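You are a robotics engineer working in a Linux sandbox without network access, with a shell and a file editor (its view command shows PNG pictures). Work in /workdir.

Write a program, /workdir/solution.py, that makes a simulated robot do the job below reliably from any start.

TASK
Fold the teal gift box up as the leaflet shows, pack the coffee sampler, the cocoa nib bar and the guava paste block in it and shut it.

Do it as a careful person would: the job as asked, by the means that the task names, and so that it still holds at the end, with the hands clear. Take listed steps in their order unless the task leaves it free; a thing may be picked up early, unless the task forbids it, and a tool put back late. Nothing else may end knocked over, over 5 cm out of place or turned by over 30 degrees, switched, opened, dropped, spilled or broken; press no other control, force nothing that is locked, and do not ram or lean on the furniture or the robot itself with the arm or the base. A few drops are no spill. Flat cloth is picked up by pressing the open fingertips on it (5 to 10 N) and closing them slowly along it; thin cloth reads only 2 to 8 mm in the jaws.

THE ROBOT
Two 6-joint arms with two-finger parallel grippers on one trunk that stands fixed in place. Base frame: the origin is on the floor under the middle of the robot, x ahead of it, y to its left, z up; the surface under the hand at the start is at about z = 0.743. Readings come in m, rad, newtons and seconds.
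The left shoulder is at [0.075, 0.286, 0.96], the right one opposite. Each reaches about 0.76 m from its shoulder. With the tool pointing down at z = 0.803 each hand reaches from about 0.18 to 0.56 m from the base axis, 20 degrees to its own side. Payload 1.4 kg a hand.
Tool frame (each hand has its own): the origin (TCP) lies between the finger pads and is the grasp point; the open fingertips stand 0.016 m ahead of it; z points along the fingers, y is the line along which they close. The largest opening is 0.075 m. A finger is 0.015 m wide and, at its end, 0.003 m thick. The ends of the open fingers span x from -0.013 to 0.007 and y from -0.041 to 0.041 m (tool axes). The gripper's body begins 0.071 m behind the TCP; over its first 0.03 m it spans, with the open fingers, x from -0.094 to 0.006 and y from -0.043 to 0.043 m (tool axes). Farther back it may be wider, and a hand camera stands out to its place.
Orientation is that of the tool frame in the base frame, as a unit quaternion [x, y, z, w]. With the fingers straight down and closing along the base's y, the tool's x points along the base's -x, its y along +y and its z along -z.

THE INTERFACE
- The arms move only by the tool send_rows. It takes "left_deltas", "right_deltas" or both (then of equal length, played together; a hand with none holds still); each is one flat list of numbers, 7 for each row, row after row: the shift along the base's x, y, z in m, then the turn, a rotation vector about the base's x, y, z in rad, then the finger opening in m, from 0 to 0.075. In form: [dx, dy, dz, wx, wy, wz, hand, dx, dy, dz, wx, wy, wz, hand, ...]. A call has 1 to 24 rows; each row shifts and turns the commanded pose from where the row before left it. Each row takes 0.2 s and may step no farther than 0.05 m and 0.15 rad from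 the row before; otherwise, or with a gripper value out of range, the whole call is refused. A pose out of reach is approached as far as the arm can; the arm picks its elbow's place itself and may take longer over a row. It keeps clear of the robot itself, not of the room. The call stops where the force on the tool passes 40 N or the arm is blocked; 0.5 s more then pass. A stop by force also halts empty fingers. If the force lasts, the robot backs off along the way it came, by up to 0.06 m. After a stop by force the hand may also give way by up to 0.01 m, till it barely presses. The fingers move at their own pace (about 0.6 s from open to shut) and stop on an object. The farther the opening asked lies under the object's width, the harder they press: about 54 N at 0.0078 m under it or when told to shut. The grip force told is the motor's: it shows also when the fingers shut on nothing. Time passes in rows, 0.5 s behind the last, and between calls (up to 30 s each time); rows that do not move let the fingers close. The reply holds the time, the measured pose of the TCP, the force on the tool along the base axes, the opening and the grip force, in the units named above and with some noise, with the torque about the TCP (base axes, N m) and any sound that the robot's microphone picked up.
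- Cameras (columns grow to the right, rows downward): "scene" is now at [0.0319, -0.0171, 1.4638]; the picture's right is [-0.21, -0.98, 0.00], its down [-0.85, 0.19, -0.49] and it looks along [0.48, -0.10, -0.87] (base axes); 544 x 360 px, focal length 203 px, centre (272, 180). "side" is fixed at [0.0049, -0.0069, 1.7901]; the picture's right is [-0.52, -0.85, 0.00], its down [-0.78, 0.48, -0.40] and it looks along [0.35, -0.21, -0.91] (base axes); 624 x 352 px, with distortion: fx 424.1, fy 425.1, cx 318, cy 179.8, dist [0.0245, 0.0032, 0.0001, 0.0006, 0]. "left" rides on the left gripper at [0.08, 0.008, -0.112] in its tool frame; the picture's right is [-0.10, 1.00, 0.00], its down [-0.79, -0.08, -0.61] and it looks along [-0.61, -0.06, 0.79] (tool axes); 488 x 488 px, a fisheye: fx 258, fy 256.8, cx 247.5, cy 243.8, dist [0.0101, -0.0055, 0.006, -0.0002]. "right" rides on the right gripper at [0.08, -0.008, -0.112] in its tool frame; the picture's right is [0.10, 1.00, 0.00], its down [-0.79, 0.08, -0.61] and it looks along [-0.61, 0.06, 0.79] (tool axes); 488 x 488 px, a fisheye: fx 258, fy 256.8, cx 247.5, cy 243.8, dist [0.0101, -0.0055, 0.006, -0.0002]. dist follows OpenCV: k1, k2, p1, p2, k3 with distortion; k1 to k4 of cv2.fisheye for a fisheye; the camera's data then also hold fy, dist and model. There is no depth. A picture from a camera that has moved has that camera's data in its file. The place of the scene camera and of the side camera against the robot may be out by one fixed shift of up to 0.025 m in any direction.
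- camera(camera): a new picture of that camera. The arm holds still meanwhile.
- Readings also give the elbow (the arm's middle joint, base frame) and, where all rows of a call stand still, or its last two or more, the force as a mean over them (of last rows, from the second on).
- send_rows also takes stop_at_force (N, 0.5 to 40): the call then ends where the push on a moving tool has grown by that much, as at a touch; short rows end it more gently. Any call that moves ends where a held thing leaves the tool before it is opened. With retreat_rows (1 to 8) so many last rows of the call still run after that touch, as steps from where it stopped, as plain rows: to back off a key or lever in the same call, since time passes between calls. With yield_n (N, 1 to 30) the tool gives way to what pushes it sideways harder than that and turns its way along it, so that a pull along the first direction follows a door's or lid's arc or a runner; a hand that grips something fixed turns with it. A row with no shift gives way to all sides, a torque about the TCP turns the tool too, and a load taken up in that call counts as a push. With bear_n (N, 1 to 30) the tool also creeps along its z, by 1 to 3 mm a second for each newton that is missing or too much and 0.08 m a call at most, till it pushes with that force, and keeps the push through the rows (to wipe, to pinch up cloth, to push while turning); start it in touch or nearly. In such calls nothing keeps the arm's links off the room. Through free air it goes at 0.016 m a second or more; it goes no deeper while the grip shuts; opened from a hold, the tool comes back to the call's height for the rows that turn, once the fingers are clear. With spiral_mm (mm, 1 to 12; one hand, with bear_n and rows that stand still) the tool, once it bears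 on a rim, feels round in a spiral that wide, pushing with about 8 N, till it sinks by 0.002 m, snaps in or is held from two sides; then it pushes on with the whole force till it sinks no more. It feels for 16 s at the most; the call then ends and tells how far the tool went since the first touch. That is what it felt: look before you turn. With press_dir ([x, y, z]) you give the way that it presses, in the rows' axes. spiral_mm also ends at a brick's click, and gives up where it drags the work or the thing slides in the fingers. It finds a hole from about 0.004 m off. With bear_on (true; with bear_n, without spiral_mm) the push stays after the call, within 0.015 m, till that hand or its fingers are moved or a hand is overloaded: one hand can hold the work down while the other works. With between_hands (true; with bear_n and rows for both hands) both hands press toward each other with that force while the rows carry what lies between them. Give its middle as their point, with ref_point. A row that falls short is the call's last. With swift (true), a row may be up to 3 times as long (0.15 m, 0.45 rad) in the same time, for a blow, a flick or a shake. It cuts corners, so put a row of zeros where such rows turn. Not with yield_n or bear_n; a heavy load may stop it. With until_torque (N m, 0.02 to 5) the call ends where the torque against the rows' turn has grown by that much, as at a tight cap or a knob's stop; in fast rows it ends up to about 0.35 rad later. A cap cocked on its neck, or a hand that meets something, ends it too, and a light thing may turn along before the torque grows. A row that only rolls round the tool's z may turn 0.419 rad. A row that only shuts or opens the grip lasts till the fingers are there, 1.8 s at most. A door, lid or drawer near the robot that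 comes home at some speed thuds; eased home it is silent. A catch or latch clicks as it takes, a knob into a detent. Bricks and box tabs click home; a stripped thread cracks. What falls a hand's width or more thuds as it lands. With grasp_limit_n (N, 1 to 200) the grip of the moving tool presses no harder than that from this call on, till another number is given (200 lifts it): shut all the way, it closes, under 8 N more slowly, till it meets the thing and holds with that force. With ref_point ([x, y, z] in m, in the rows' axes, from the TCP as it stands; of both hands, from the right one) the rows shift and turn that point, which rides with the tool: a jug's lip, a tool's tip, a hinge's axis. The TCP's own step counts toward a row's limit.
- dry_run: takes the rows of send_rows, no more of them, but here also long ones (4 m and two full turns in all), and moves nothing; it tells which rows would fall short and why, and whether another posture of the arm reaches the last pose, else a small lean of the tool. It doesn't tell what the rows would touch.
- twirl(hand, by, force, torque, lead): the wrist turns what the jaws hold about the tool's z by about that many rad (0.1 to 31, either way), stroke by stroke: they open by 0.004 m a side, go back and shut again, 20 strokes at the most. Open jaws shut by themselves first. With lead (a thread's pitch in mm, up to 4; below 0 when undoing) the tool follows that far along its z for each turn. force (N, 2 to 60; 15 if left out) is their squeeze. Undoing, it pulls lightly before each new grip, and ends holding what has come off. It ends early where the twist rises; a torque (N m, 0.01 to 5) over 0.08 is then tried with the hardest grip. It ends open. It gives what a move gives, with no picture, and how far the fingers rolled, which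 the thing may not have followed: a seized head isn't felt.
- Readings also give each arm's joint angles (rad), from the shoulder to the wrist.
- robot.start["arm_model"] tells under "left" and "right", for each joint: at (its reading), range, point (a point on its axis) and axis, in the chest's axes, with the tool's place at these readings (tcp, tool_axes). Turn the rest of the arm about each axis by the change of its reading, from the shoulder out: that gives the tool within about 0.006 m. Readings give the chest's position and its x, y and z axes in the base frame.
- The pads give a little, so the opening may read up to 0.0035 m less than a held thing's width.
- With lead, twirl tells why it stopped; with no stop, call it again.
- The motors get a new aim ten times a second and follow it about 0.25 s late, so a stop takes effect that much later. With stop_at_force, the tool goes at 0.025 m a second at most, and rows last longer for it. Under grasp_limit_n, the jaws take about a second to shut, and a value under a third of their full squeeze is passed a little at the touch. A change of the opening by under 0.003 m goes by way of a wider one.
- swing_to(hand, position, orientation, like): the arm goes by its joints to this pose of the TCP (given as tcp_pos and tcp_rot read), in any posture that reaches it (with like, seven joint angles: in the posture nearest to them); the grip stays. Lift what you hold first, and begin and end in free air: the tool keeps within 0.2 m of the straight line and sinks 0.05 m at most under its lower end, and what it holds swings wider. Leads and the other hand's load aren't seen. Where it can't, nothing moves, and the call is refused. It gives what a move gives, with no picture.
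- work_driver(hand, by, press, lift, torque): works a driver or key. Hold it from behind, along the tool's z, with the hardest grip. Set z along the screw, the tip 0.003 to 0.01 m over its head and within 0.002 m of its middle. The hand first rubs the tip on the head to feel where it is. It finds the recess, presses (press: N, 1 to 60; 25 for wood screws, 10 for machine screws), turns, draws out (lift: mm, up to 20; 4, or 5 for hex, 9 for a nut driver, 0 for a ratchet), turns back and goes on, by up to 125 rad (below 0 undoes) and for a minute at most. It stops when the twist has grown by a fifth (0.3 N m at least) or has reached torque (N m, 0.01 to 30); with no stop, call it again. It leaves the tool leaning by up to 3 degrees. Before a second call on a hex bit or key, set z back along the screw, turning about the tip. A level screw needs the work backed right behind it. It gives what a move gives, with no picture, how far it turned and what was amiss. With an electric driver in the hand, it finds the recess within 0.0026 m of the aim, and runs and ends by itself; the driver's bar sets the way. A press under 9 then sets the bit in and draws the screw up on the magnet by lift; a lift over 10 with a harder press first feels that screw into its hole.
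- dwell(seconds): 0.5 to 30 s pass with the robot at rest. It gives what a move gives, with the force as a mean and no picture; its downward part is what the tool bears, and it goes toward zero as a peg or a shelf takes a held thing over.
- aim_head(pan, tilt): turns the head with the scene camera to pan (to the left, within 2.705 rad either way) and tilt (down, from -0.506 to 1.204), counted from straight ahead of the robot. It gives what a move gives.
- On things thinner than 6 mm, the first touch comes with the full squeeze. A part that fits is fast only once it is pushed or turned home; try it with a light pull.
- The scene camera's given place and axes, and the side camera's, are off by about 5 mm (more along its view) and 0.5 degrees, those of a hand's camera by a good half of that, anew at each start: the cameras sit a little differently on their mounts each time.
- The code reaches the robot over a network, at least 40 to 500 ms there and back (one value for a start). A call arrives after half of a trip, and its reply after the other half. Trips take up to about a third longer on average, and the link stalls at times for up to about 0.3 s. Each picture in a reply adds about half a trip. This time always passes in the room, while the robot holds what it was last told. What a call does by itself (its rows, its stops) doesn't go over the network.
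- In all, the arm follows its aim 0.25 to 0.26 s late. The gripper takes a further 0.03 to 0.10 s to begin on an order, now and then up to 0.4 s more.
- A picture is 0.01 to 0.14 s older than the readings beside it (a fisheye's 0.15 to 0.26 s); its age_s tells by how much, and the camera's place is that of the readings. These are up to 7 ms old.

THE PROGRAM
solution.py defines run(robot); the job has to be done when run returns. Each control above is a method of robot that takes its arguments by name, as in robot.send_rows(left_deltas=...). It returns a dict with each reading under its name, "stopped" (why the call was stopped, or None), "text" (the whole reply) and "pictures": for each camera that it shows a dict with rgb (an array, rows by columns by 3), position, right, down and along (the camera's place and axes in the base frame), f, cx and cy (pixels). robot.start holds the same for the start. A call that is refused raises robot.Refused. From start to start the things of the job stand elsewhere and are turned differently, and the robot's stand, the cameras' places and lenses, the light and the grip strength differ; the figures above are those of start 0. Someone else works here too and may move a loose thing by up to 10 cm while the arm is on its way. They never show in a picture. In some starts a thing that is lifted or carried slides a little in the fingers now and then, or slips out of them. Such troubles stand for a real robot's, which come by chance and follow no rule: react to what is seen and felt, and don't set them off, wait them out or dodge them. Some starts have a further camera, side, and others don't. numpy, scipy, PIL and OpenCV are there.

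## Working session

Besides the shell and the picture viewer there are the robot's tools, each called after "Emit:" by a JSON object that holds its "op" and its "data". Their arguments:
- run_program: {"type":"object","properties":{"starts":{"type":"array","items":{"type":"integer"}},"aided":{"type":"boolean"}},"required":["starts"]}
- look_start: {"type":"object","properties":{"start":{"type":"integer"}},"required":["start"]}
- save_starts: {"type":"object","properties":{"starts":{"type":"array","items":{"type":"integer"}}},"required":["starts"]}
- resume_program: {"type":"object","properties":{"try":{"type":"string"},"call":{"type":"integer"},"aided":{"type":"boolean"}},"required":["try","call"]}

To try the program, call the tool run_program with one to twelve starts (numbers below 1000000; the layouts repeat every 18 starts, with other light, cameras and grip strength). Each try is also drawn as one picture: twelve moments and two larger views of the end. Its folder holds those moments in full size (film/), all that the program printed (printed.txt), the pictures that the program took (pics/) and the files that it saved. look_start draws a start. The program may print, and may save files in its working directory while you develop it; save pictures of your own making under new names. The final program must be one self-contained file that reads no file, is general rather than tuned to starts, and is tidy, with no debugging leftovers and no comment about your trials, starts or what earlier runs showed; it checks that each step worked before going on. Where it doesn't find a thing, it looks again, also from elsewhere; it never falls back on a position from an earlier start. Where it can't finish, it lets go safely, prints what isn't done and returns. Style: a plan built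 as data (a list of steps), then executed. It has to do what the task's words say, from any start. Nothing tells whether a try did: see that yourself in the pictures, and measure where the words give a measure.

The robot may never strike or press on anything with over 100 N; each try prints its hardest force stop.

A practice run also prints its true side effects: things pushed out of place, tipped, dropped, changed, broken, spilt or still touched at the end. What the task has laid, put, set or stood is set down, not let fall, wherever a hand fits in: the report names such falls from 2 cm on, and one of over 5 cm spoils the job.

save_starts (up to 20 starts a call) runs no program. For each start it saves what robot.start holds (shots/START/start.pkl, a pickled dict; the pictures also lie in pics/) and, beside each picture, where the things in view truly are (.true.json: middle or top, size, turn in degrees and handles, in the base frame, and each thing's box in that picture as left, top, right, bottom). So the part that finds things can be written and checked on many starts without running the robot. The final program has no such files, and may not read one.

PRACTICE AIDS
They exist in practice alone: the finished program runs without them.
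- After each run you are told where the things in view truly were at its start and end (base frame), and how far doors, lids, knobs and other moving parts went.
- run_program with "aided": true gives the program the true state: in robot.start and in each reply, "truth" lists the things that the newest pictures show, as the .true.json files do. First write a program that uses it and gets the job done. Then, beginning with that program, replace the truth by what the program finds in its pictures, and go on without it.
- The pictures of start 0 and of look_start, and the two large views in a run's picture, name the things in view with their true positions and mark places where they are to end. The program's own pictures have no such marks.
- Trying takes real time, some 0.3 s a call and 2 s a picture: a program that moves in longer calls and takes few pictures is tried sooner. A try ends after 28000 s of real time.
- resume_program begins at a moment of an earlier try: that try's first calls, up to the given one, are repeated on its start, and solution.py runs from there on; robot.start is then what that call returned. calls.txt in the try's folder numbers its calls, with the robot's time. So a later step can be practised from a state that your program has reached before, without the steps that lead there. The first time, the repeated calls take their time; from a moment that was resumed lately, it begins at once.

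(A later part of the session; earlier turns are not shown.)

```bash
cd /workdir; cat src/a_core.py src/b_see.py
```

```text
from collections import namedtuple

import cv2
import numpy as np
from scipy.ndimage import map_coordinates
from scipy.spatial.transform import Rotation

# Lengths are in mm and the angles of poses and creases in degrees, except inside the arm model.
HANDS = ('left', 'right')
SIDE = {'left': -1, 'right': 1}
OTHER = {'left': 'right', 'right': 'left'}
TABLE = 743.0


class Trouble(Exception):
    """A step did not work out."""


# ---------------------------------------------------------------- rotations

def turn(w):
    return cv2.Rodrigues(np.asarray(w, float))[0]


def turn_of(R):
    return Rotation.from_matrix(R).as_rotvec()


def rot_x(deg):
    return turn([np.radians(deg), 0, 0])


def rot_y(deg):
    return turn([0, np.radians(deg), 0])


def rot_z(deg):
    return turn([0, 0, np.radians(deg)])


def wrap(deg):
    return (deg + 180) % 360 - 180


def sin(deg):
    return np.sin(np.radians(deg))


def cos(deg):
    return np.cos(np.radians(deg))


# ---------------------------------------------------------------- the arms

DOWN = np.diag([-1.0, 1, -1])
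FLANGE = np.array([[0, 0, 1.0], [0, 1, 0], [-1, 0, 0]])
UPPER_ARM, FOREARM, WRIST = 264.0, np.array([245.0, 0, 60]), 74.1
TCP = np.array([44, 0, 166.3])
LIMITS = np.array([[-2.58, 3.02], [-1.535, 2.059], [0.035, 3.054],
                   [-1.535, 1.535], [0.035, 3.106], [-2.059, 2.059]])
STIFFNESS = np.array([80, 80, 80, 10, 10, 10]) * 1e3      # N mm / rad
STICTION = np.array([4, 12, 9, 7, 7, 4]) * 1e-3           # rad


def arm_foot(hand):
    return np.array([60, -300 * SIDE[hand], 960.0])


def forward(hand, q):
    """The tool's place and axes, and a point and the axis of each joint."""
    s, foot = SIDE[hand], arm_foot(hand)
    R1 = turn([0, 0, s * q[0]])
    shoulder = foot + 20 * R1[:, 0]
    R2 = R1 @ turn([0, q[1], 0])
    elbow = shoulder + UPPER_ARM * R2[:, 2]
    R3 = R2 @ turn([0, q[2] - np.pi / 2, 0])
    bend = elbow + R3 @ FOREARM
    R4 = R3 @ turn([0, q[3], 0])
    wrist = bend + WRIST * R4[:, 0]
    R5 = R4 @ turn([0, 0, -s * (q[4] - np.pi / 2)])
    R = R5 @ turn([s * q[5], 0, 0]) @ FLANGE
    points = np.array([foot, shoulder, elbow, bend, wrist, wrist])
    axes = np.array([[0, 0, s], R1[:, 1], R1[:, 1], R1[:, 1], -s * R4[:, 2], s * R5[:, 0]])
    return wrist + R @ TCP, R, points, axes


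def inverse(hand, p, R):
    """Joint angles for a tool pose, and how far they are from the nearest limit."""
    s = SIDE[hand]
    wrist = p - R @ TCP - arm_foot(hand)
    bearing = np.arctan2(wrist[1], wrist[0])
    R1 = turn([0, 0, bearing])
    z = R1.T @ R[:, 2]
    swing = np.arcsin(np.clip(z[1], -1, 1))
    pitch = np.arctan2(-z[2], z[0])
    pitch += 2 * np.pi * (pitch < -1.5)
    u = np.hypot(wrist[0], wrist[1]) - 20 - WRIST * np.cos(pitch)
    v = wrist[2] + WRIST * np.sin(pitch)
    fore = np.linalg.norm(FOREARM)
    c = (u * u + v * v - UPPER_ARM ** 2 - fore ** 2) / (2 * UPPER_ARM * fore)
    e = np.arccos(np.clip(c, -1, 1))
    q2 = np.arctan2(u, v) - np.arctan2(fore * np.sin(e), UPPER_ARM + fore * np.cos(e))
    q3 = e + np.arctan2(FOREARM[2], FOREARM[0])
    rest = (R1 @ turn([0, pitch, 0]) @ turn([0, 0, swing])).T @ R @ FLANGE.T
    q = np.array([s * bearing, q2, q3, pitch - q2 - q3 + np.pi / 2, np.pi / 2 - s * swing,
                  s * np.arctan2(rest[2, 1], rest[1, 1])])
    return q, min((q - LIMITS[:, 0]).min(), (LIMITS[:, 1] - q).min(), 3 * (1 - c))


def weight_torques(hand, q):
    """Rough torques (N m) of the arm's own weight about its joints."""
    p, R, points, axes = forward(hand, q)
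    lumps = [((points[1] + points[2]) / 2, 1.0, 1), (points[2], 0.4, 1), ((points[2] + points[3]) / 2, 0.7, 2),
             (points[3], 0.4, 2), (points[4], 0.4, 3), (p - R @ [30, 0, 110], 0.7, 5)]
    return sum((np.cross(at - points, [0, 0, -9.81e-3 * kg]) * axes).sum(1) * (np.arange(6) <= last)
               for at, kg, last in lumps)


# The parts of an arm's error vector, with their usual values and spreads.
ZEROS, SAG, FOOT_SHIFT, FOOT_TILT, EYE_SHIFT, EYE_TILT = (slice(a, b) for a, b in (
    (0, 6), (6, 9), (9, 12), (12, 15), (15, 18), (18, 21)))
SCALE = 21
ARM_USUAL = np.r_[[0] * 6, [0.0015] * 3, [0] * 3, 0, -0.01, 0, [0] * 6, -0.007]
ARM_SPREAD = np.r_[[0.012] * 3, 0.035, 0.035, 0.06, [0.001] * 3, [6] * 3, [0.008] * 3, [2.5] * 3, [0.005] * 3, 0.004]


def joint_errors(errors, torques):
    return errors[ZEROS] + np.r_[0, errors[SAG] * torques[1:4], 0, 0]


def true_pose(hand, q, errors, torques):
    p, R = forward(hand, q + joint_errors(errors, torques))[:2]
    tilt, foot = turn(errors[FOOT_TILT]), arm_foot(hand)
    return tilt @ (p - foot) * (1 + errors[SCALE]) + foot + errors[FOOT_SHIFT], tilt @ R


def joints_for(hand, p, R, errors):
    """The joint readings at which the tool truly has this pose, and their margin to the limits."""
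    tilt, foot = turn(errors[FOOT_TILT]), arm_foot(hand)
    q, margin = inverse(hand, tilt.T @ (p - foot - errors[FOOT_SHIFT]) / (1 + errors[SCALE]) + foot, tilt.T @ R)
    q = q - joint_errors(errors, weight_torques(hand, q))
    return q, min(margin + 0.05, (q - LIMITS[:, 0]).min(), (LIMITS[:, 1] - q).min())


# A waypoint: the TCP's place and axes, the opening, the force to exert and its point in tool axes.
Way = namedtuple('Way', 'p R grip push point', defaults=(np.zeros(3), np.zeros(3)))


def fingertip(opening, finger):
    """A fingertip in tool axes; finger is +1 or -1 along the tool's y, or 0 for the middle."""
    return np.array([-2.5, finger * opening / 2, 16])


class Arms:
    """Moves the hands through waypoints, allowing for the arms' errors, stiction and softness."""

    def __init__(self, robot):
        self.robot = robot
        self.reply = dict(robot.start)
        self.errors = {h: ARM_USUAL for h in HANDS}
        self.sent, self.joints, self.slack, self.way = {}, {}, {}, {}
        self.trim = {h: np.zeros(3) for h in HANDS}
        for h in HANDS:
            self.restart(h, min(self.opening(h), 75))

    def reading(self, hand):
        return (np.array(self.reply[hand + '_tcp_pos']) * 1e3,
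                Rotation.from_quat(self.reply[hand + '_tcp_rot']).as_matrix())

    def opening(self, hand):
        return self.reply[hand + '_grip_width'] * 1e3

    def pose(self, hand):
        q = inverse(hand, *self.reading(hand))[0]
        return true_pose(hand, q, self.errors[hand], weight_torques(hand, q))

    def restart(self, hand, grip):
        self.sent[hand] = self.reading(hand)
        self.joints[hand] = inverse(hand, *self.sent[hand])[0]
        self.slack[hand] = np.zeros(6)
        self.way[hand] = Way(*self.pose(hand), grip)

    def reaches(self, hand, way, margin=0.03):
        return joints_for(hand, way.p, way.R, self.errors[hand])[1] > margin

    def rows(self, hand, ways):
        (p, R), rows = self.sent[hand], []
        for way in ways:
            self.trim[hand] *= np.exp(-np.linalg.norm(way.p - self.way[hand].p) / 150)
            self.way[hand] = way
            q = joints_for(hand, way.p + self.trim[hand], way.R, self.errors[hand])[0]
            self.slack[hand] = np.clip(self.slack[hand] + 10 * (q - self.joints[hand]), -STICTION, STICTION)
            self.joints[hand] = q
            tcp, axes_now, points, axes = forward(hand, q)
            give = np.cross(axes, tcp + axes_now @ way.point - points) @ way.push / STIFFNESS
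            aim = np.clip(q + self.slack[hand] + give, LIMITS[:, 0] + 0.01, LIMITS[:, 1] - 0.01)
            p_next, R_next = forward(hand, aim)[:2]
            shift, spin = p_next - p, turn_of(R_next @ R.T)
            share = min(1, 49 / (np.linalg.norm(shift) + 1e-9), 0.149 / (np.linalg.norm(spin) + 1e-9))
            rows += [*(shift * share / 1e3), *(spin * share), np.clip(way.grip, 0, 75) / 1e3]
            p, R = p + shift * share, turn(spin * share) @ R
        self.sent[hand] = (p, R)
        return [float(x) for x in rows]

    def move(self, paths, step=30, **options):
        """Plays {hand: waypoints}, the hands' n-th waypoints together."""
        dense = {h: [self.way[h]] for h in paths}
        for i in range(max(map(len, paths.values()))):
            ends = {h: (dense[h][-1], path[min(i, len(path) - 1)]) for h, path in paths.items()}
            n = 1 + int(max(max(np.linalg.norm(b.p - a.p) / step, np.linalg.norm(turn_of(b.R @ a.R.T)) / min(0.11, step / 150),
                                np.linalg.norm(b.push - a.push) / 8) for a, b in ends.values()))
            for h, (a, b) in ends.items():
                spin = turn_of(b.R @ a.R.T)
                dense[h] += [Way(a.p + (b.p - a.p) * t, turn(spin * t) @ a.R, b.grip,
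                                 a.push + (b.push - a.push) * t, a.point + (b.point - a.point) * t)
                             for t in np.arange(1, n + 1) / n]
        for h in paths:
            if not all(self.reaches(h, way, -0.02) for way in dense[h][1:]):
                log('unreachable', [(i, way.p.round(), joints_for(h, way.p, way.R, self.errors[h])[0].round(2).tolist()) for i, way in enumerate(dense[h]) if not self.reaches(h, way, -0.02)][:2], len(dense[h]))  #D
                raise Trouble(f'the {h} hand cannot reach')
        for i in range(1, len(dense[h]), 24):
            rows = {h + '_deltas': self.rows(h, dense[h][i:i + 24]) for h in paths}
            self.reply = self.robot.send_rows(**rows, **options)
            short = [h for h in paths if h + ' hand out of reach' in self.reply['text']]
            if self.reply['stopped'] or short:
                for h in HANDS if self.reply['stopped'] else short:
                    self.restart(h, self.way[h].grip)
                raise Trouble(self.reply['stopped'] or f'the {short[0]} hand fell short')

    def miss(self, hand, way):
        """From where a waypoint's fingertip is to where it should be."""
        p, R = self.pose(hand)
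        return way.p + way.R @ way.point - p - R @ way.point

    def correct(self, *hands, most=15):
        """Adds what the hands now miss their waypoints by to their later aims."""
        for h in hands:
            self.trim[h] = np.clip(self.trim[h] + self.miss(h, self.way[h]), -most, most)

    def settle(self, *hands, within=1.5, most=15):
        """Aims further until the hands have got to their last waypoints."""
        for _ in range(3):
            if max(np.linalg.norm(self.miss(h, self.way[h])) for h in hands) < within:
                break
            self.correct(*hands, most=most)
            self.move({h: [self.way[h]] for h in hands})

    def wait(self, seconds):
        self.reply = self.robot.dwell(seconds=seconds)


# ---------------------------------------------------------------- cameras

class View:
    """A picture with the place and axes of its camera."""

    def __init__(self, data):
        self.lens = {key: data.get(key) for key in ('f', 'fy', 'cx', 'cy', 'dist', 'model')}
        self.at = np.array(data['position']) * 1e3
        self.axes = np.array([data['right'], data['down'], data['along']], float).T
        self.rgb = cv2.GaussianBlur(np.asarray(data['rgb'], np.float32), (0, 0), 0.7)
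        red, green, blue = self.rgb.transpose(2, 0, 1)
        self.teal = (np.minimum(green, blue) - red) / (red + green + blue + 30)

    def project(self, points, at=None, axes=None):
        q = (points - (self.at if at is None else at)) @ (self.axes if axes is None else axes)
        lens = self.lens
        if lens['model'] == 'fisheye':
            r = np.hypot(q[..., 0], q[..., 1]) + 1e-9
            angle = np.arctan2(r, q[..., 2])
            bounded = np.minimum(angle, 1.6) ** 2
            xy = q[..., :2] * (angle * np.polyval([*lens['dist'][::-1], 1], bounded) / r)[..., None]
        else:
            xy = q[..., :2] / np.maximum(q[..., 2:], 1)
        return xy * [lens['f'], lens['fy'] or lens['f']] + [lens['cx'], lens['cy']]

    def sample(self, image, pixels):
        return map_coordinates(image, [pixels[..., 1], pixels[..., 0]], order=1, cval=0)


# ---------------------------------------------------------------- the blank

# The box's frame: the origin is on the table under the middle of the base, X runs to the right,
# Y towards the lid and Z up. This is the right half of the flat blank's outline.
HALF_OUTLINE = [(0, -115.5), (7, -118.5), (10, -125.3), (94, -125.3), (94, -124), (126, -122), (150, -107.5),
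                (150, -67), (147, -64), (147, -62.5), (162, -62.5), (162, -58.7), (230, -56), (230, 56),
                (162, 58.7), (162, 62.5), (147, 62.5), (147, 64), (150, 67), (150, 107.5), (126, 122), (94, 124),
                (90, 128.5), (99, 131.5), (110, 137.5), (120, 147), (128, 157), (141, 179), (141, 219),
                (86.5, 238.5), (86.5, 245), (81, 246), (81, 286), (78.5, 295), (72, 301.5), (63, 304), (0, 304)]
OUTLINE = np.array(HALF_OUTLINE + [(-x, y) for x, y in HALF_OUTLINE[-2:0:-1]], float)


def oblong(x0, x1, y0, y1):
    return [(x0, y0), (x1, y0), (x1, y1), (x0, y1)]


def make_panels():
    """Each panel's parent, a point and the axis of its crease, and its outline in the flat blank."""
    tuck = [(81, 247), (81, 286), (78.5, 295), (72, 301.5), (63, 304)]
    ear = [(96, 64), (147, 64), (150, 67), (150, 107.5), (126, 122), (96, 124)]
    wing = [(88, 128.5), (99, 131.5), (110, 137.5), (120, 147), (128, 157), (141, 179), (141, 219), (88, 238)]
    panels = {'base': (None, None, None, oblong(-97, 97, -60.5, 60.5)),
              'front': ('base', (0, -61.5), (-1, 0, 0), oblong(-94, 94, -125.3, -62.5)),
              'back': ('base', (0, 61.5), (1, 0, 0), oblong(-94, 94, 62.5, 125.6)),
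              'lid': ('back', (0, 126.6), (1, 0, 0), oblong(-86.3, 86.3, 127.6, 245.1)),
              'tuck': ('lid', (0, 246.1), (1, 0, 0), tuck + [(-x, y) for x, y in tuck[::-1]])}
    for hand, s in SIDE.items():
        for name, parent, crease, outline in (
                ('front ear', 'front', 95, [(x, -y) for x, y in ear[::-1]]), ('back ear', 'back', 95, ear),
                ('wing', 'lid', 87.2, wing), ('outer', 'base', 98.1, oblong(99, 162.2, -62.5, 62.5)),
                ('top', f'{hand} outer', 163.2, oblong(164, 169.2, -58.7, 58.7)),
                ('inner', f'{hand} top', 170, [(171, -58.7), (230, -56), (230, 56), (171, 58.7)])):
            panels[f'{hand} {name}'] = (parent, (s * crease, 0), (0, -s, 0), [(s * x, y) for x, y in outline[::s]])
    return panels


PANELS = make_panels()


def folded(folds):
    """For each panel, the turn and the shift that take its flat points (Z = 0 in the card's middle) to the box's frame."""
    frames = {'base': (np.eye(3), np.array([0, 0, 1.5]))}
    for name, (parent, crease, axis, _) in list(PANELS.items())[1:]:
        (R, t), bend = frames[parent], turn(np.radians(folds.get(name, 0)) * np.array(axis))
        frames[name] = (R @ bend, t + R @ (np.eye(3) - bend) @ [*crease, 0])
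    return frames


def edge_points(polygon, step=4):
    """Points along an anticlockwise polygon's sides, and the outward normal at each."""
    points, normals = [], []
    for a, b in zip(polygon, np.roll(polygon, -1, 0)):
        length = np.linalg.norm(b - a)
        n = int(length / step) if length >= 6 else 0
        points += [a + (b - a) * (i + 0.5) / n for i in range(n)]
        normals += [np.array([b[1] - a[1], a[0] - b[0]]) / length] * n
    return np.array(points), np.array(normals)


def frame(place):
    """Origin and axes of a frame on the table, given as x, y and turn."""
    return np.array([place[0], place[1], TABLE]), rot_z(place[2])


def search_blank(view):
    """The flat blank's rough place, from matching its shape to the table as seen from above."""
    cell, size = 6, 55
    x, y = np.meshgrid(np.arange(-200, 1000, cell), np.arange(-700, 700, cell))
    teal = view.sample(view.teal, view.project(np.stack([x, y, np.full_like(x, TABLE)], -1)))
    votes = (teal > 0.08).astype(np.float32) - (teal < -0.06)
    best = (-np.inf, None)
    for yaw in range(-180, 180, 3):
        shape = np.zeros((2 * size + 1,) * 2, np.float32)
        cv2.fillPoly(shape, [np.int32(np.round(OUTLINE @ rot_z(yaw)[:2, :2].T / cell + size))], 1)
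        shape = 2 * shape - cv2.dilate(shape, np.ones((9, 9)))
        match = cv2.matchTemplate(votes, shape, cv2.TM_CCORR) / np.abs(shape).sum()
        i, j = np.unravel_index(match.argmax(), match.shape)
        if match[i, j] > best[0]:
            best = (match[i, j], np.array([x[i + size, j + size], y[i + size, j + size], yaw], float))
    return best


def teal_edges(view, pixels, normals, reach):
    """How far along each normal the nearest change from teal to wood lies, and where there is one."""
    offsets = np.arange(-reach - 3, reach + 3.01, 0.5)
    v = view.sample(view.teal, pixels[:, None] + offsets[:, None] * normals[:, None])
    drop = np.where((v[:, :-12] > 0.07) & (v[:, 12:] < -0.05), v[:, 4:-8] - v[:, 8:-4], 0)
    k = drop.argmax(1)
    window = v[np.arange(len(k))[:, None], k[:, None] + np.arange(13)]
    share = np.clip((window - window[:, -1:]) / (window[:, :1] - window[:, -1:] + 1e-6), 0, 1)
    return offsets[k] + share[:, 1:].sum(1) * 0.5 + 0.25, drop.max(1) > 0.06


def fit_camera(view, at, axes, spread, reaches):
    """The camera's shift and tilt against the flat blank, their covariance and the count of edge points that fit."""
    points, outward = edge_points(OUTLINE)
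    points, outward = np.c_[points, np.full(len(points), 3)], np.c_[outward, np.zeros(len(points))]
    prior, change = np.linalg.inv(spread), np.zeros(6)

    def project(d, what=points):
        return view.project(what, at + d[:3], turn(d[3:]) @ axes)

    for reach in reaches:
        pixels = project(change)
        along = project(change, points + np.cross([0, 0, 1], outward)) - pixels
        normals = along[:, ::-1] * [1, -1] / (np.linalg.norm(along, axis=1)[:, None] + 1e-9)
        normals *= np.sign(((project(change, points + outward) - pixels) * normals).sum(1))[:, None]
        miss, seen = teal_edges(view, pixels, normals, reach)
        slope = np.stack([((project(change + d) - pixels) * normals).sum(1) / 1e-4 for d in np.eye(6) * 1e-4], 1)
        miss, slope, step = miss[seen], slope[seen], np.zeros(6)
        for _ in range(6):
            weight = 0.4 / (1 + ((miss - slope @ step) / max(reach / 4, 0.6)) ** 2) ** 2
            information = slope.T @ (slope * weight[:, None]) + prior
            step = np.linalg.solve(information, slope.T @ (weight * miss) - prior @ change)
        change = change + step
    good = np.abs(miss - slope @ step) < 1
    return change, np.linalg.inv(information), good.sum(), good.mean() if len(good) else 0


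class Sight:
    """Keeps the box's place and the errors of the arms and cameras, as one Kalman filter."""

    PART = {'box': slice(0, 3), 'scene': slice(3, 9), 'left': slice(9, 31), 'right': slice(31, 53)}
    JITTER = np.diag([1.0] * 3 + [0.004] * 3) ** 2

    def __init__(self, arms):
        self.arms = arms
        self.state = np.r_[np.zeros(9), ARM_USUAL, ARM_USUAL]
        self.spread = np.diag(np.r_[1, 1, 1, [13] * 3, [0.008] * 3, ARM_SPREAD, ARM_SPREAD]) ** 2
        self.place = self.state[self.PART['box']]
        self.folds = dict.fromkeys(list(PANELS)[1:], 0.0)
        arms.errors = {h: self.state[self.PART[h]] for h in HANDS}

    def take(self, camera):
        """A new view, and a function that gives its camera's true pose for a state."""
        view = View(self.arms.robot.camera(camera=camera)['pictures'][camera])
        at, axes, part = view.at, view.axes, self.PART[camera]
        if camera == 'scene':
            def pose(state):
                return at + state[part][:3], turn(state[part][3:]) @ axes
        else:
            p, R = self.arms.reading(camera)
            q = inverse(camera, p, R)[0]
            torques = weight_torques(camera, q)

            def pose(state):
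                e = state[part]
                p_true, R_true = true_pose(camera, q, e, torques)
                return p_true + R_true @ (R.T @ (at - p) + e[EYE_SHIFT]), R_true @ turn(e[EYE_TILT]) @ R.T @ axes
        view.at, view.axes = pose(self.state)
        return view, pose

    def box_moved(self, mm, deg):
        self.spread[:3] = self.spread[:, :3] = 0
        self.spread[:3, :3] = np.diag([mm, mm, deg]) ** 2

    def learn(self, view, pose):
        """Improves the state from a view of the flat blank. False if the view doesn't fit."""
        def in_box(state):
            (origin, B), (at, axes) = frame(state[:3]), pose(state)
            return B.T @ (at - origin), B.T @ axes

        at, axes = in_box(self.state)
        nudged = [in_box(self.state + d) for d in np.eye(len(self.state)) * 1e-4]
        H = np.array([np.r_[p - at, turn_of(R @ axes.T)] for p, R in nudged]).T / 1e-4
        expected = H @ self.spread @ H.T + self.JITTER
        change, left, count, share = fit_camera(view, at, axes, expected, (35, 25, 15, 8, 5, 3, 3))
        gain = self.spread @ H.T @ np.linalg.inv(expected)
        self.note = (count, round(share, 2), change[:3].round(1), np.degrees(change[3:]).round(1))
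        if count < 40 or share < 0.6:
            return False
        self.state += gain @ change
        self.spread -= gain @ (expected - left) @ gain.T
        view.at, view.axes = pose(self.state)
        return True
```

```bash
cd /workdir; cat src/c_job.py src/d_steps.py; cat dev/dbg.py
```

```text
# ---------------------------------------------------------------- the job

class Job:
    def __init__(self, robot):
        self.robot = robot
        self.arms = Arms(robot)
        self.sight = Sight(self.arms)

    def way(self, hand, X, Y, Z, lean=0, roll=0, nod=0, yaw=0, gap=0, finger=0, push=(0, 0, 0), grip=None,
            place=None, floor=0):
        """A waypoint for a fingertip in the box's frame, with X counted towards the hand's own side.

        At roll 0 the fingers close along X, at roll 90 along Y; finger +1 is the outer or the far one.
        With lean the wrist goes to the hand's own side, with nod away from the lid.
        """
        s = SIDE[hand]
        origin, B = frame(self.sight.place if place is None else place)
        R = B @ rot_z(s * yaw) @ rot_x(nod) @ rot_y(s * lean) @ rot_z(90 + s * roll) @ DOWN
        point = fingertip(gap, -s * finger)
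        p = origin + B @ [s * X, Y, Z] - R @ point
        lowest = p[2] + R[2] @ fingertip(0, 0) - np.abs(R[2, :2]) @ [6.5, gap / 2 + 2]
        p[2] += max(TABLE + floor - lowest, 0)
        return Way(p, R, gap if grip is None else grip, B @ np.multiply(push, [s, 1, 1]), point)

    def behind(self, hand, panel, spot, folds, force=0, off=4.5, **how):
        """A waypoint for a fingertip on the outer face of a panel, at a spot of the flat blank, pushing it."""
        mirror = np.array([SIDE[hand], 1, 1])
        R, t = folded({**self.sight.folds, **folds})[panel]
        return self.way(hand, *(mirror * (R @ (mirror * [*spot, -off]) + t)), push=mirror * R[:, 2] * force, **how)

    def tip(self, hand, finger=0):
        """Where a fingertip is, in the terms of way()."""
        s = SIDE[hand]
        (origin, B), (p, R) = frame(self.sight.place), self.arms.pose(hand)
        return B.T @ (p + R @ fingertip(self.arms.opening(hand), -s * finger) - origin) * [s, 1, 1]

    def go(self, hand, *ways, **options):
        return self.arms.move({hand: ways}, **options)

    def both(self, *specs, **options):
        """Both hands through mirrored waypoints."""
        return self.arms.move({h: [self.way(h, *at, **how) for at, how in specs] for h in HANDS}, **options)

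    def park(self):
        self.both(((290, 0, 200), dict(gap=75, place=(300, 0, -90))), step=45)

    def find_blank(self):
        self.robot.aim_head(pan=0, tilt=1.05)
        view, pose = self.sight.take('scene')
        match, self.sight.place[:] = search_blank(view)
        self.sight.box_moved(25, 4)
        self.sight.learn(view, pose)

    def calibrate(self, specs, place=None):
        for at, how in specs:
            self.both((at, dict(gap=75, place=place, **how)), step=45)
            for h in HANDS:
                self.sight.learn(*self.sight.take(h))


def pinch_up(job, hand, X, Y, span, rise, hold=0, **how):
    """Starts a flat flap: one fingertip holds the card behind the crease, the other takes the flap's edge along."""
    def at(Z, press=0, share=0, gap=75, grip=75):
        tilt = {key: -np.sign(value) * 2.3 * (share == 0) + value * share for key, value in rise.items()}
        return job.way(hand, X, Y, Z, gap=gap, grip=grip, push=(0, 0, -press), floor=-9, **how, **tilt)

    job.go(hand, at(90), at(20))
    job.go(hand, at(9), step=10)
    job.arms.settle(hand)
    job.go(hand, at(-1), at(-1), at(3, 22), step=10)
    rep(job, 'land', hand, how['finger'])  #D
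    job.go(hand, at(3, 22, 0, span, 0), at(3, 22, 0, span, 0), grasp_limit_n=15)
    rep(job, 'shut', hand, how['finger'])  #D
    job.go(hand, at(3, 22, 1, span, 0))
    rep(job, 'risen', hand, how['finger'])  #D
    if hold:
        job.arms.wait(hold)
    job.go(hand, at(4, 5, 1, span), at(6, 0, 0.9), at(12, 0, 0.5), at(50, 0, 0.3))
    rep(job, 'rest', hand, how['finger'])  #D


import pickle, base64, zlib, traceback
np.set_printoptions(precision=1, suppress=True, linewidth=220)
_LOG = []
def log(*a):
    if not _LOG: _LOG.append(open('log.txt', 'w'))
    _LOG[0].write(' '.join(str(x) for x in a) + '\n'); _LOG[0].flush()
class Spy:
    def __init__(s, robot, n0=0):
        s.rb = robot; s.start = robot.start; s.Refused = robot.Refused; s.last = dict(robot.start); s.n = n0; s.k = 0; s.tag = ''; s.job = None; s.rec = []
    def __getattr__(s, name):
        def call(**k):
            s.n += 1
            r = getattr(s.rb, name)(**k); s.last = {**s.last, **r}
            if name == 'camera':
                s.k += 1; c = k['camera']; d = dict(s.last); d['pictures'] = {c: r['pictures'][c]}
                if s.job: d['state'] = s.job.sight.state.copy(); d['spread'] = s.job.sight.spread.copy(); d['folds'] = dict(getattr(s.job.sight, 'folds', {}))
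                pickle.dump(d, open(f'shot{s.k:03d}_{s.tag}_{c}.pkl', 'wb'))
            else:
                note = [l[:110] for l in r['text'].split('\n') if l and not l.startswith(('time', 'left_', 'right_', 'chest', 'head', 'left joints', 'right joints', 'stops so far'))]
                if note: log(f"  !{s.n} t={s.last['time']:.0f}", *note)
            return r
        return call
def truth(j): return {t['name'].replace('teal gift box ', ''): t for t in j.robot.last.get('truth') or []}
def true_place(j):
    b = truth(j).get('teal gift box'); return b and np.array([b['centre'][0] * 1e3, b['centre'][1] * 1e3, b['yaw']])
def rep(j, tag='', hand=None, finger=0):
    T = truth(j); b = T.get('teal gift box'); sh = lambda n: ''.join(w[0] for w in n.split()).upper() if ' ' in n else n
    pos = f"{hand[0]}{j.tip(hand, finger).round().astype(int)} g{j.arms.opening(hand):.0f} F{(frame(j.sight.place)[1].T @ j.robot.last[hand + '_force']).round().astype(int)}" if hand else ''
    log(f"{j.robot.n} {tag}", pos, b and f"box{true_place(j).astype(int)}" + (f" tilt{b['tilt']} z{b['centre'][2]}" if b['tilt'] else ''), ' '.join(f"{sh(n)}={t['now']:.0f}" for n, t in sorted(T.items()) if 'now' in t and abs(t['now']) > 1.5))
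def gauge(j): j.gauge = j.sight.place - true_place(j); log('gauge', j.gauge)
def cheat(j):
    if true_place(j) is not None: j.sight.place[:] = true_place(j) + j.gauge
    for n, t in truth(j).items():
        k = n.replace(' wall top', ' top').replace(' wall', '').replace('lid wing', 'wing').replace(' flap', '')
        if k in j.sight.folds and 'now' in t: j.sight.folds[k] = t['now']
def look(j, tag):
    j.both(((150, -10, 170), dict(gap=75, lean=25, roll=80)), step=45)
    for h in HANDS: snap(j, h, tag); cheat(j)
    j.both(((300, -20, 170), dict(gap=75, roll=30)), step=45); snap(j, 'scene', tag); cheat(j); rep(j, 'look ' + tag)
def snap(j, cam, tag): j.robot.tag = tag; j.robot.camera(camera=cam); j.robot.tag = ''
def save(j, name):
    a = j.arms; d = {k: v for k, v in j.__dict__.items() if k not in ('robot', 'arms', 'sight')}
    e = {k: v for k, v in j.sight.__dict__.items() if k not in ('arms', 'place')}
    st = dict(n=j.robot.n, job=d, sight=e, sent=a.sent, joints=a.joints, slack=a.slack, way={h: tuple(w) for h, w in a.way.items()}, reply={k: v for k, v in j.robot.last.items() if k != 'pictures'})
    pickle.dump(st, open(f'state_{name}.pkl', 'wb')); log(f'== state {name} at call {j.robot.n} t={j.robot.last["time"]:.0f}')
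STATE = None
def begin(robot):
    spy = Spy(robot)
    st = STATE and pickle.loads(zlib.decompress(base64.b64decode(STATE)))
    if st: spy.start = {**st['reply'], **robot.start}; spy.last = dict(spy.start); spy.n = st['n']
    j = Job(spy); spy.job = j
    if st:
        j.__dict__.update(st['job']); j.sight.state[:] = st['sight'].pop('state'); j.sight.__dict__.update(st['sight']); a = j.arms
        a.sent, a.joints, a.slack, a.way = st['sent'], st['joints'], st['slack'], {h: Way(*w) for h, w in st['way'].items()}
    return j
def run(robot):
    j = begin(robot)
    try: main(j)
    except Exception as e:
        log('EXC', repr(e)[:150], [f'{f.name}:{f.lineno}' for f in traceback.extract_tb(e.__traceback__)][1:])
        for h in HANDS: rep(j, 'exc', h, -1); log('   other finger', j.tip(h, 1)); snap(j, h, 'exc')
        snap(j, 'scene', 'exc')
    log('end t=', j.robot.last['time'])
```

```bash
cd /workdir/dev; cat s5.py e27.py
```

```text
def clicked(job): return 'click' in job.arms.reply['text']
def press_top(job, hand):
    def at(Z, f=0): return job.way(hand, 92, -12, Z, roll=90, lean=4, nod=8, push=(0, 0, -f))
    job.go(hand, at(120), at(84)); job.arms.settle(hand); job.go(hand, at(69), at(69, 8), step=8); rep(job, 'p8', hand)
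    for f in (16, 26): job.go(hand, at(69, f), at(69, f)); rep(job, f'p{f}', hand)
    job.go(hand, at(74), at(110), job.way(hand, 260, -30, 170, gap=75))
def squeeze(job, hand, palm=True):
    def at(Z, grip, f=0, up=0): return job.way(hand, 94.5, 18 - up * 0.7, Z + up, nod=45, grip=grip, push=(0, 0, -f))
    job.go(hand, at(32, 40, up=80), at(32, 40, up=50)); job.arms.settle(hand); job.go(hand, at(32, 40), step=12)
    job.go(hand, *[at(32, 0)] * 5, grasp_limit_n=200); rep(job, 'squeezed', hand); g = job.arms.opening(hand)
    if palm:
        job.go(hand, *[at(32, g + 3)] * 4); rep(job, 'eased', hand)
        for f in (0, 10, 20, 28):
            job.go(hand, at(16, g + 3, f), at(16, g + 3, f), step=8); rep(job, f'palm{f}', hand)
        job.go(hand, at(24, g + 3))
    job.go(hand, *[at(30, 26)] * 3, at(30, 26, up=80), step=15); rep(job, 'out', hand)

SIZES = {'coffee sampler': (46, 85, 20), 'cocoa nib bar': (40, 88, 16), 'guava paste block': (42, 70, 17)}
def pack(job, name, spot, X0, X1, tilt):
    width, _, height = SIZES[name]; hand = 'left' if spot[1] > 0 else 'right'; s = SIDE[hand]; Z = max(height - 12, 5)
    def at(place, nod, up=0, grip=70, X=0, Y=0, lean=0):
        return job.way(hand, s * X, Y - max(up - 60, 0) * 0.4, Z + up + abs(sin(lean)) * width / 2, nod=nod, lean=s * lean, grip=grip, place=place)
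    def margin(place, nod): return min(joints_for(hand, *at(place, nod, up)[:2], job.arms.errors[hand])[1] for up in (0, 70))
    place, nod = max((((*spot[:2], spot[2] + flip), nod) for flip in (0, 180) for nod in (22, 28, 34, 40)), key=lambda c: min(margin(*c), 0.3) - c[1] / 500)
    log(name, place, nod, margin(place, nod))
    job.go(hand, at(place, nod, 120), at(place, nod, 40), step=40); job.arms.settle(hand); job.go(hand, at(place, nod), step=12); job.arms.settle(hand)
    job.go(hand, *[at(place, nod, grip=0)] * 6, grasp_limit_n=25); gap = job.arms.opening(hand); rep(job, 'grip', hand)
    def put(up, grip, X): return at(None, nod, up, grip, X, 4, tilt)
    job.go(hand, at(place, nod, 40, 0), at(place, nod, 120, 0), at(None, nod, 120, 0, s * 260, 0), put(120, 0, X0), put(75, 0, X0)); job.arms.settle(hand); rep(job, 'over', hand); snap(job, hand, 'over')
    job.go(hand, put(30, 0, X0), step=15); job.arms.settle(hand); rep(job, 'low', hand)
    job.go(hand, put(7, 0, X0), put(5, 0, X1), put(3, 0, X1), step=8); rep(job, 'down', hand)
    job.go(hand, *[put(3, gap + 7, X1)] * 3, put(30, gap + 7, X1 + 27 * sin(tilt)), step=10); job.go(hand, put(110, gap + 7, X1 + 60 * sin(tilt)), job.way(hand, 260, -30, 170, gap=75)); rep(job, 'out', hand)
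    T = truth(job); b = true_place(job)
    log([(n[:5], (rot_z(b[2]).T @ (np.array(T[n]['centre']) * 1e3 - [*b[:2], 743])).round(), round(wrap(2 * (T[n]['yaw'] - b[2])) / 2), T[n]['tilt']) for n in SIZES if n in T])

def flip(job, hands, *rolls):
    job.arms.move({h: [job.way(h, 240, 0, 200, lean=50, nod=10, roll=roll, gap=75) for roll in rolls] for h in hands}, step=45)
def take_lid(job, hand):
    def at(out, grip, press=0):
        way = job.behind(hand, 'lid', (58, 206), {}, off=0, lean=68, roll=-90, nod=job.sight.folds['back'] - 90, grip=grip)
        return way._replace(p=way.p - way.R[:, 2] * out, push=np.array([0, 0, -press]))
    flip(job, [hand], 0, -90)
    job.go(hand, at(120, 75), at(90, 75)); job.arms.settle(hand); job.go(hand, at(0, 75), step=15); job.arms.settle(hand); rep(job, 'in', hand)
    job.go(hand, *[at(0, 0)] * 5, at(0, 0, 3), grasp_limit_n=200); rep(job, 'grip', hand)
    return [at(0, 40)] * 3 + [at(110, 40)]

def bend(job, hand, at, top, strength):
    """One fingertip bends a flap over and back while the other hand, gripping the card, braces against it."""
    other = OTHER[hand]; hold = job.arms.way[other]
    def move(*steps):
        ways = [at(a, force) for a, force in steps]
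        braces = [hold._replace(push=hold.push - w.push, point=hold.R.T @ (w.p + w.R @ w.point - hold.p)) for w in ways]
        job.arms.move({hand: ways, other: braces}, step=10)
    for a in np.linspace(0, top, 9)[1:]:
        move((a - top / 16, strength * (a - top / 16 + 18)), (a, strength * (a + 18))); rep(job, f'a{a:.0f} {job.arms.miss(hand, job.arms.way[hand]).round()} {job.arms.miss(other, job.arms.way[other]).round()}', hand)
        job.arms.correct(hand, other, most=20)
    job.arms.settle(hand, other, within=2, most=20); rep(job, 'top', hand); job.arms.wait(10)
    for h in HANDS: job.arms.trim[h] *= 0.3
    move((top - 20, strength * top * 0.5), (top * 0.7, strength * top * 0.15), (top * 0.55, 0), (top * 0.42, 0)); job.go(other, hold)

def fold_tuck(job, hand, top=148):
    def at(a, force=0, off=5, r=44):
        how = ramp(a, [0, 30, 60, 90], lean=[60, 48, 36, 30], nod=[-6, 2, 8, 15], roll=[94, 96, 96, 90])
        return job.behind(hand, 'tuck', (20, 246 + r), {'tuck': a}, force, off, **how)
    job.go(hand, job.way(hand, 190, 40, 230, lean=55, roll=90), job.way(hand, 125, 95, 230, lean=60, nod=-3, roll=92), at(-15, 0, 14))
    bend(job, hand, at, top, 0.05); job.go(hand, job.way(hand, 200, 30, 240, lean=50, roll=90), step=20); rep(job, 'rest', hand)

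def two(job, at, *specs, **options):
    job.arms.move({h: [at(h, *spec) for spec in specs] for h in HANDS}, **options)

def start_wings(job, top=70):
    def at(hand, a, grip, r=26, up=0, place=None):
        return job.behind(hand, f'{hand} wing', (87.2 + r, 192 + up + max(r - 26, 0) * 0.5), {f'{hand} wing': a}, off=0, lean=60 - a / 6, roll=90, yaw=-a, grip=grip, place=place)
    flip(job, ['left'], -90, 0, 90); two(job, at, (0, 60, 100), (0, 60, 70)); job.arms.settle(*HANDS, within=3); two(job, at, (0, 60), step=15)
    two(job, at, *[(0, 0)] * 5, grasp_limit_n=200); rep(job, 'grip', 'left'); rep(job, 'grip', 'right')
    near = np.array([358, 0, -90]); two(job, at, (0, 0, 26, 4), (0, 0, 26, 4, near), (0, 0, 26, 0, near), step=12); job.sight.place[:] = near; rep(job, 'moved', 'right')
    two(job, at, *[(a, 0) for a in np.linspace(0, top, 6)], step=15); rep(job, 'top', 'right'); job.arms.wait(5)
    back = 0.56 * top
    two(job, at, (top * 0.8, 0), (back, 0), *[(back, 30)] * 3, (back, 30, 80), step=15); rep(job, 'rest', 'right')

def fold_wings(job, top=156):
    def at(hand, a, force=0, gap=None, off=4, r=35):
        across = r * sin(a) - off * cos(a) + 1.5
        way = job.behind(hand, f'{hand} wing', (87.2 + r, 192), {f'{hand} wing': a}, 0, off, lean=64, roll=-90, finger=1, gap=gap or across)
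        return way._replace(push=frame(job.sight.place)[1][:, 0] * -SIDE[hand] * force)
    a0 = min(job.sight.folds[f'{h} wing'] for h in HANDS)
    flip(job, HANDS, 90, 0, -90); two(job, at, (a0 - 25, 0, 50, 25, 75), (a0, 0, 60, 16, 46)); job.arms.settle(*HANDS, within=3)
    for a, gap, r in ((60, 60, 44), (80, 60, 40), (98, 56, 37), (112, 50, 35)):
        two(job, at, (a, 0.04 * (a - a0 * 0.5), gap, 4, r), step=10); job.arms.correct(*HANDS); rep(job, f'a{a}', 'right', 1)
    two(job, at, *[(116, 5)] * 2, (128, 6)); job.arms.correct(*HANDS); rep(job, 'set', 'right', 1)
    two(job, at, (135, 6), (145, 6), *[(top, 5, None, 1.5)] * 3, step=10, grasp_limit_n=200); job.arms.settle(*HANDS, within=3); rep(job, 'top', 'left', 1); rep(job, 'top', 'right', 1); job.arms.wait(10)
    for h in HANDS: job.arms.trim[h][:] = 0
    two(job, at, (135,), (115, 0, 48), (95, 0, 58), (75, 0, 58), (75, 0, 58, 70), step=15); rep(job, 'rest', 'right', 1)
    flip(job, HANDS, -90, 0)

def shut(job, hand='right', top=138):
    def on(panel, spot, tilt, tuck):
        R, t = folded({**job.sight.folds, 'lid': tilt + 90 - job.sight.folds['back'], 'tuck': tuck})[panel]
        return (R @ [0, spot, -1.5] + t)[1:]
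    def pinch(tilt, tuck, press=0, r=34, wider=0, up=0):
        """One fingertip on the tuck, the other behind the lid, which leans forward by tilt."""
        nod = max(tilt - 90 + tuck / 2, -20); Y, Z = on('tuck', 246.1 + r, tilt, tuck) + (up + 4) * np.array([-sin(nod), cos(nod)]) - wider / 2 * np.array([cos(nod), sin(nod)])
        span = (r * sin(tuck) - 1.5 * cos(tuck) + 1.5) / cos(tilt - nod)
        return job.way(hand, 10, Y, Z, lean=42, roll=90, nod=nod, finger=-1, gap=span + wider, push=(0, press * sin(tilt), -press * cos(tilt)))
    def flat(tilt, nod, gap, press, up=0):
        Y, Z = on('lid', 246.1 - 24, tilt, 0)
        return job.way(hand, 10, Y, Z + 4 + up, lean=42, roll=90, nod=nod, finger=1, gap=gap, push=(0, -press * cos(tilt), -press * sin(tilt)))
    def stop(off, force=0, out=0, up=0): return job.way(OTHER[hand], 35 + out, 71 + off, 45 + out * 0.3 + up, lean=58, nod=-3, yaw=5, push=(0, -force, 0))
    def both(*ways):
        B = frame(job.sight.place)[1]
        job.arms.move({hand: ways, OTHER[hand]: [stop(0, max(w.push @ B[:, 1], 0)) for w in ways]}, step=8)
    a = job.sight.folds['tuck']; back = -3
    job.arms.move({hand: [job.way(hand, 170, 25, 225, lean=42, roll=90, grip=60), pinch(0, a, wider=20, up=24)], OTHER[hand]: [stop(-20, 0, 170, 60), stop(18, 0, 100), stop(14)]}); job.arms.settle(*HANDS)
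    both(pinch(0, a, wider=20, up=2), pinch(back, 95, 3, wider=8), pinch(back, 108, 6, wider=2), pinch(back, 122, 8)); rep(job, 'bent', hand, -1); job.arms.correct(*HANDS)
    both(pinch(back, 130, 8), *[pinch(back, top, 7)] * 3); rep(job, 'pinched', hand, -1); job.arms.correct(*HANDS)
    for lid in (15, 30, 45, 60, 72): both(pinch(lid, top, 5)); rep(job, f'lid{lid} {job.arms.miss(hand, job.arms.way[hand]).round()}', hand, -1); job.arms.correct(*HANDS)
    snap(job, 'scene', 'half')
    both(pinch(73, 125, 2, 30), pinch(74, 112, 0, 22)); rep(job, 'eased', hand, -1)
    both(flat(74, 30, 34, 2), flat(75, 12, 60, 3)); rep(job, 'off', hand, 1)
    both(flat(82, 12, 60, 5), flat(90, 12, 60, 10), flat(90, 12, 60, 16)); rep(job, 'pressed', hand, 1); job.arms.wait(10)
    job.arms.move({hand: [flat(90, 12, 60, 0, 4), flat(90, 12, 60, 0, 70)], OTHER[hand]: [stop(14), stop(18, 0, 100), stop(-20, 0, 170, 60)]}, step=15); rep(job, 'shut', hand)

def away(job, hand): job.go(hand, job.way(hand, 260, -30, 170, gap=75), step=45)
def flaps(j):
    off = take_lid(j, 'left'); fold_tuck(j, 'right', 142); j.sight.folds['tuck'] = 82; j.go('left', *off)
    for h in ('right', 'left'):
        off = hold_front(j, OTHER[h]); fold_wing(j, h); j.go(OTHER[h], *off)
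def lid_work(j):
    off = take_lid(j, 'left'); fold_tuck(j, 'right', 130); j.sight.folds['tuck'] = 76; j.go('left', *off); cheat(j); save(j, 'tuck')
    start_wings(j); j.sight.folds.update({'left wing': 40, 'right wing': 40}); cheat(j); save(j, 'w1'); fold_wings(j)
    look(j, 'flaps'); save(j, 'flaps'); shut(j); look(j, 'shut')
def main(j):
    cheat(j); j.sight.folds.update(front=88, back=84, lid=0, tuck=0)
    squeeze(j, 'right'); cheat(j); press_top(j, 'right'); cheat(j)
    squeeze(j, 'left', False); cheat(j); press_top(j, 'left')
    look(j, 'clicked'); save(j, 'clicked'); lid_work(j)
```

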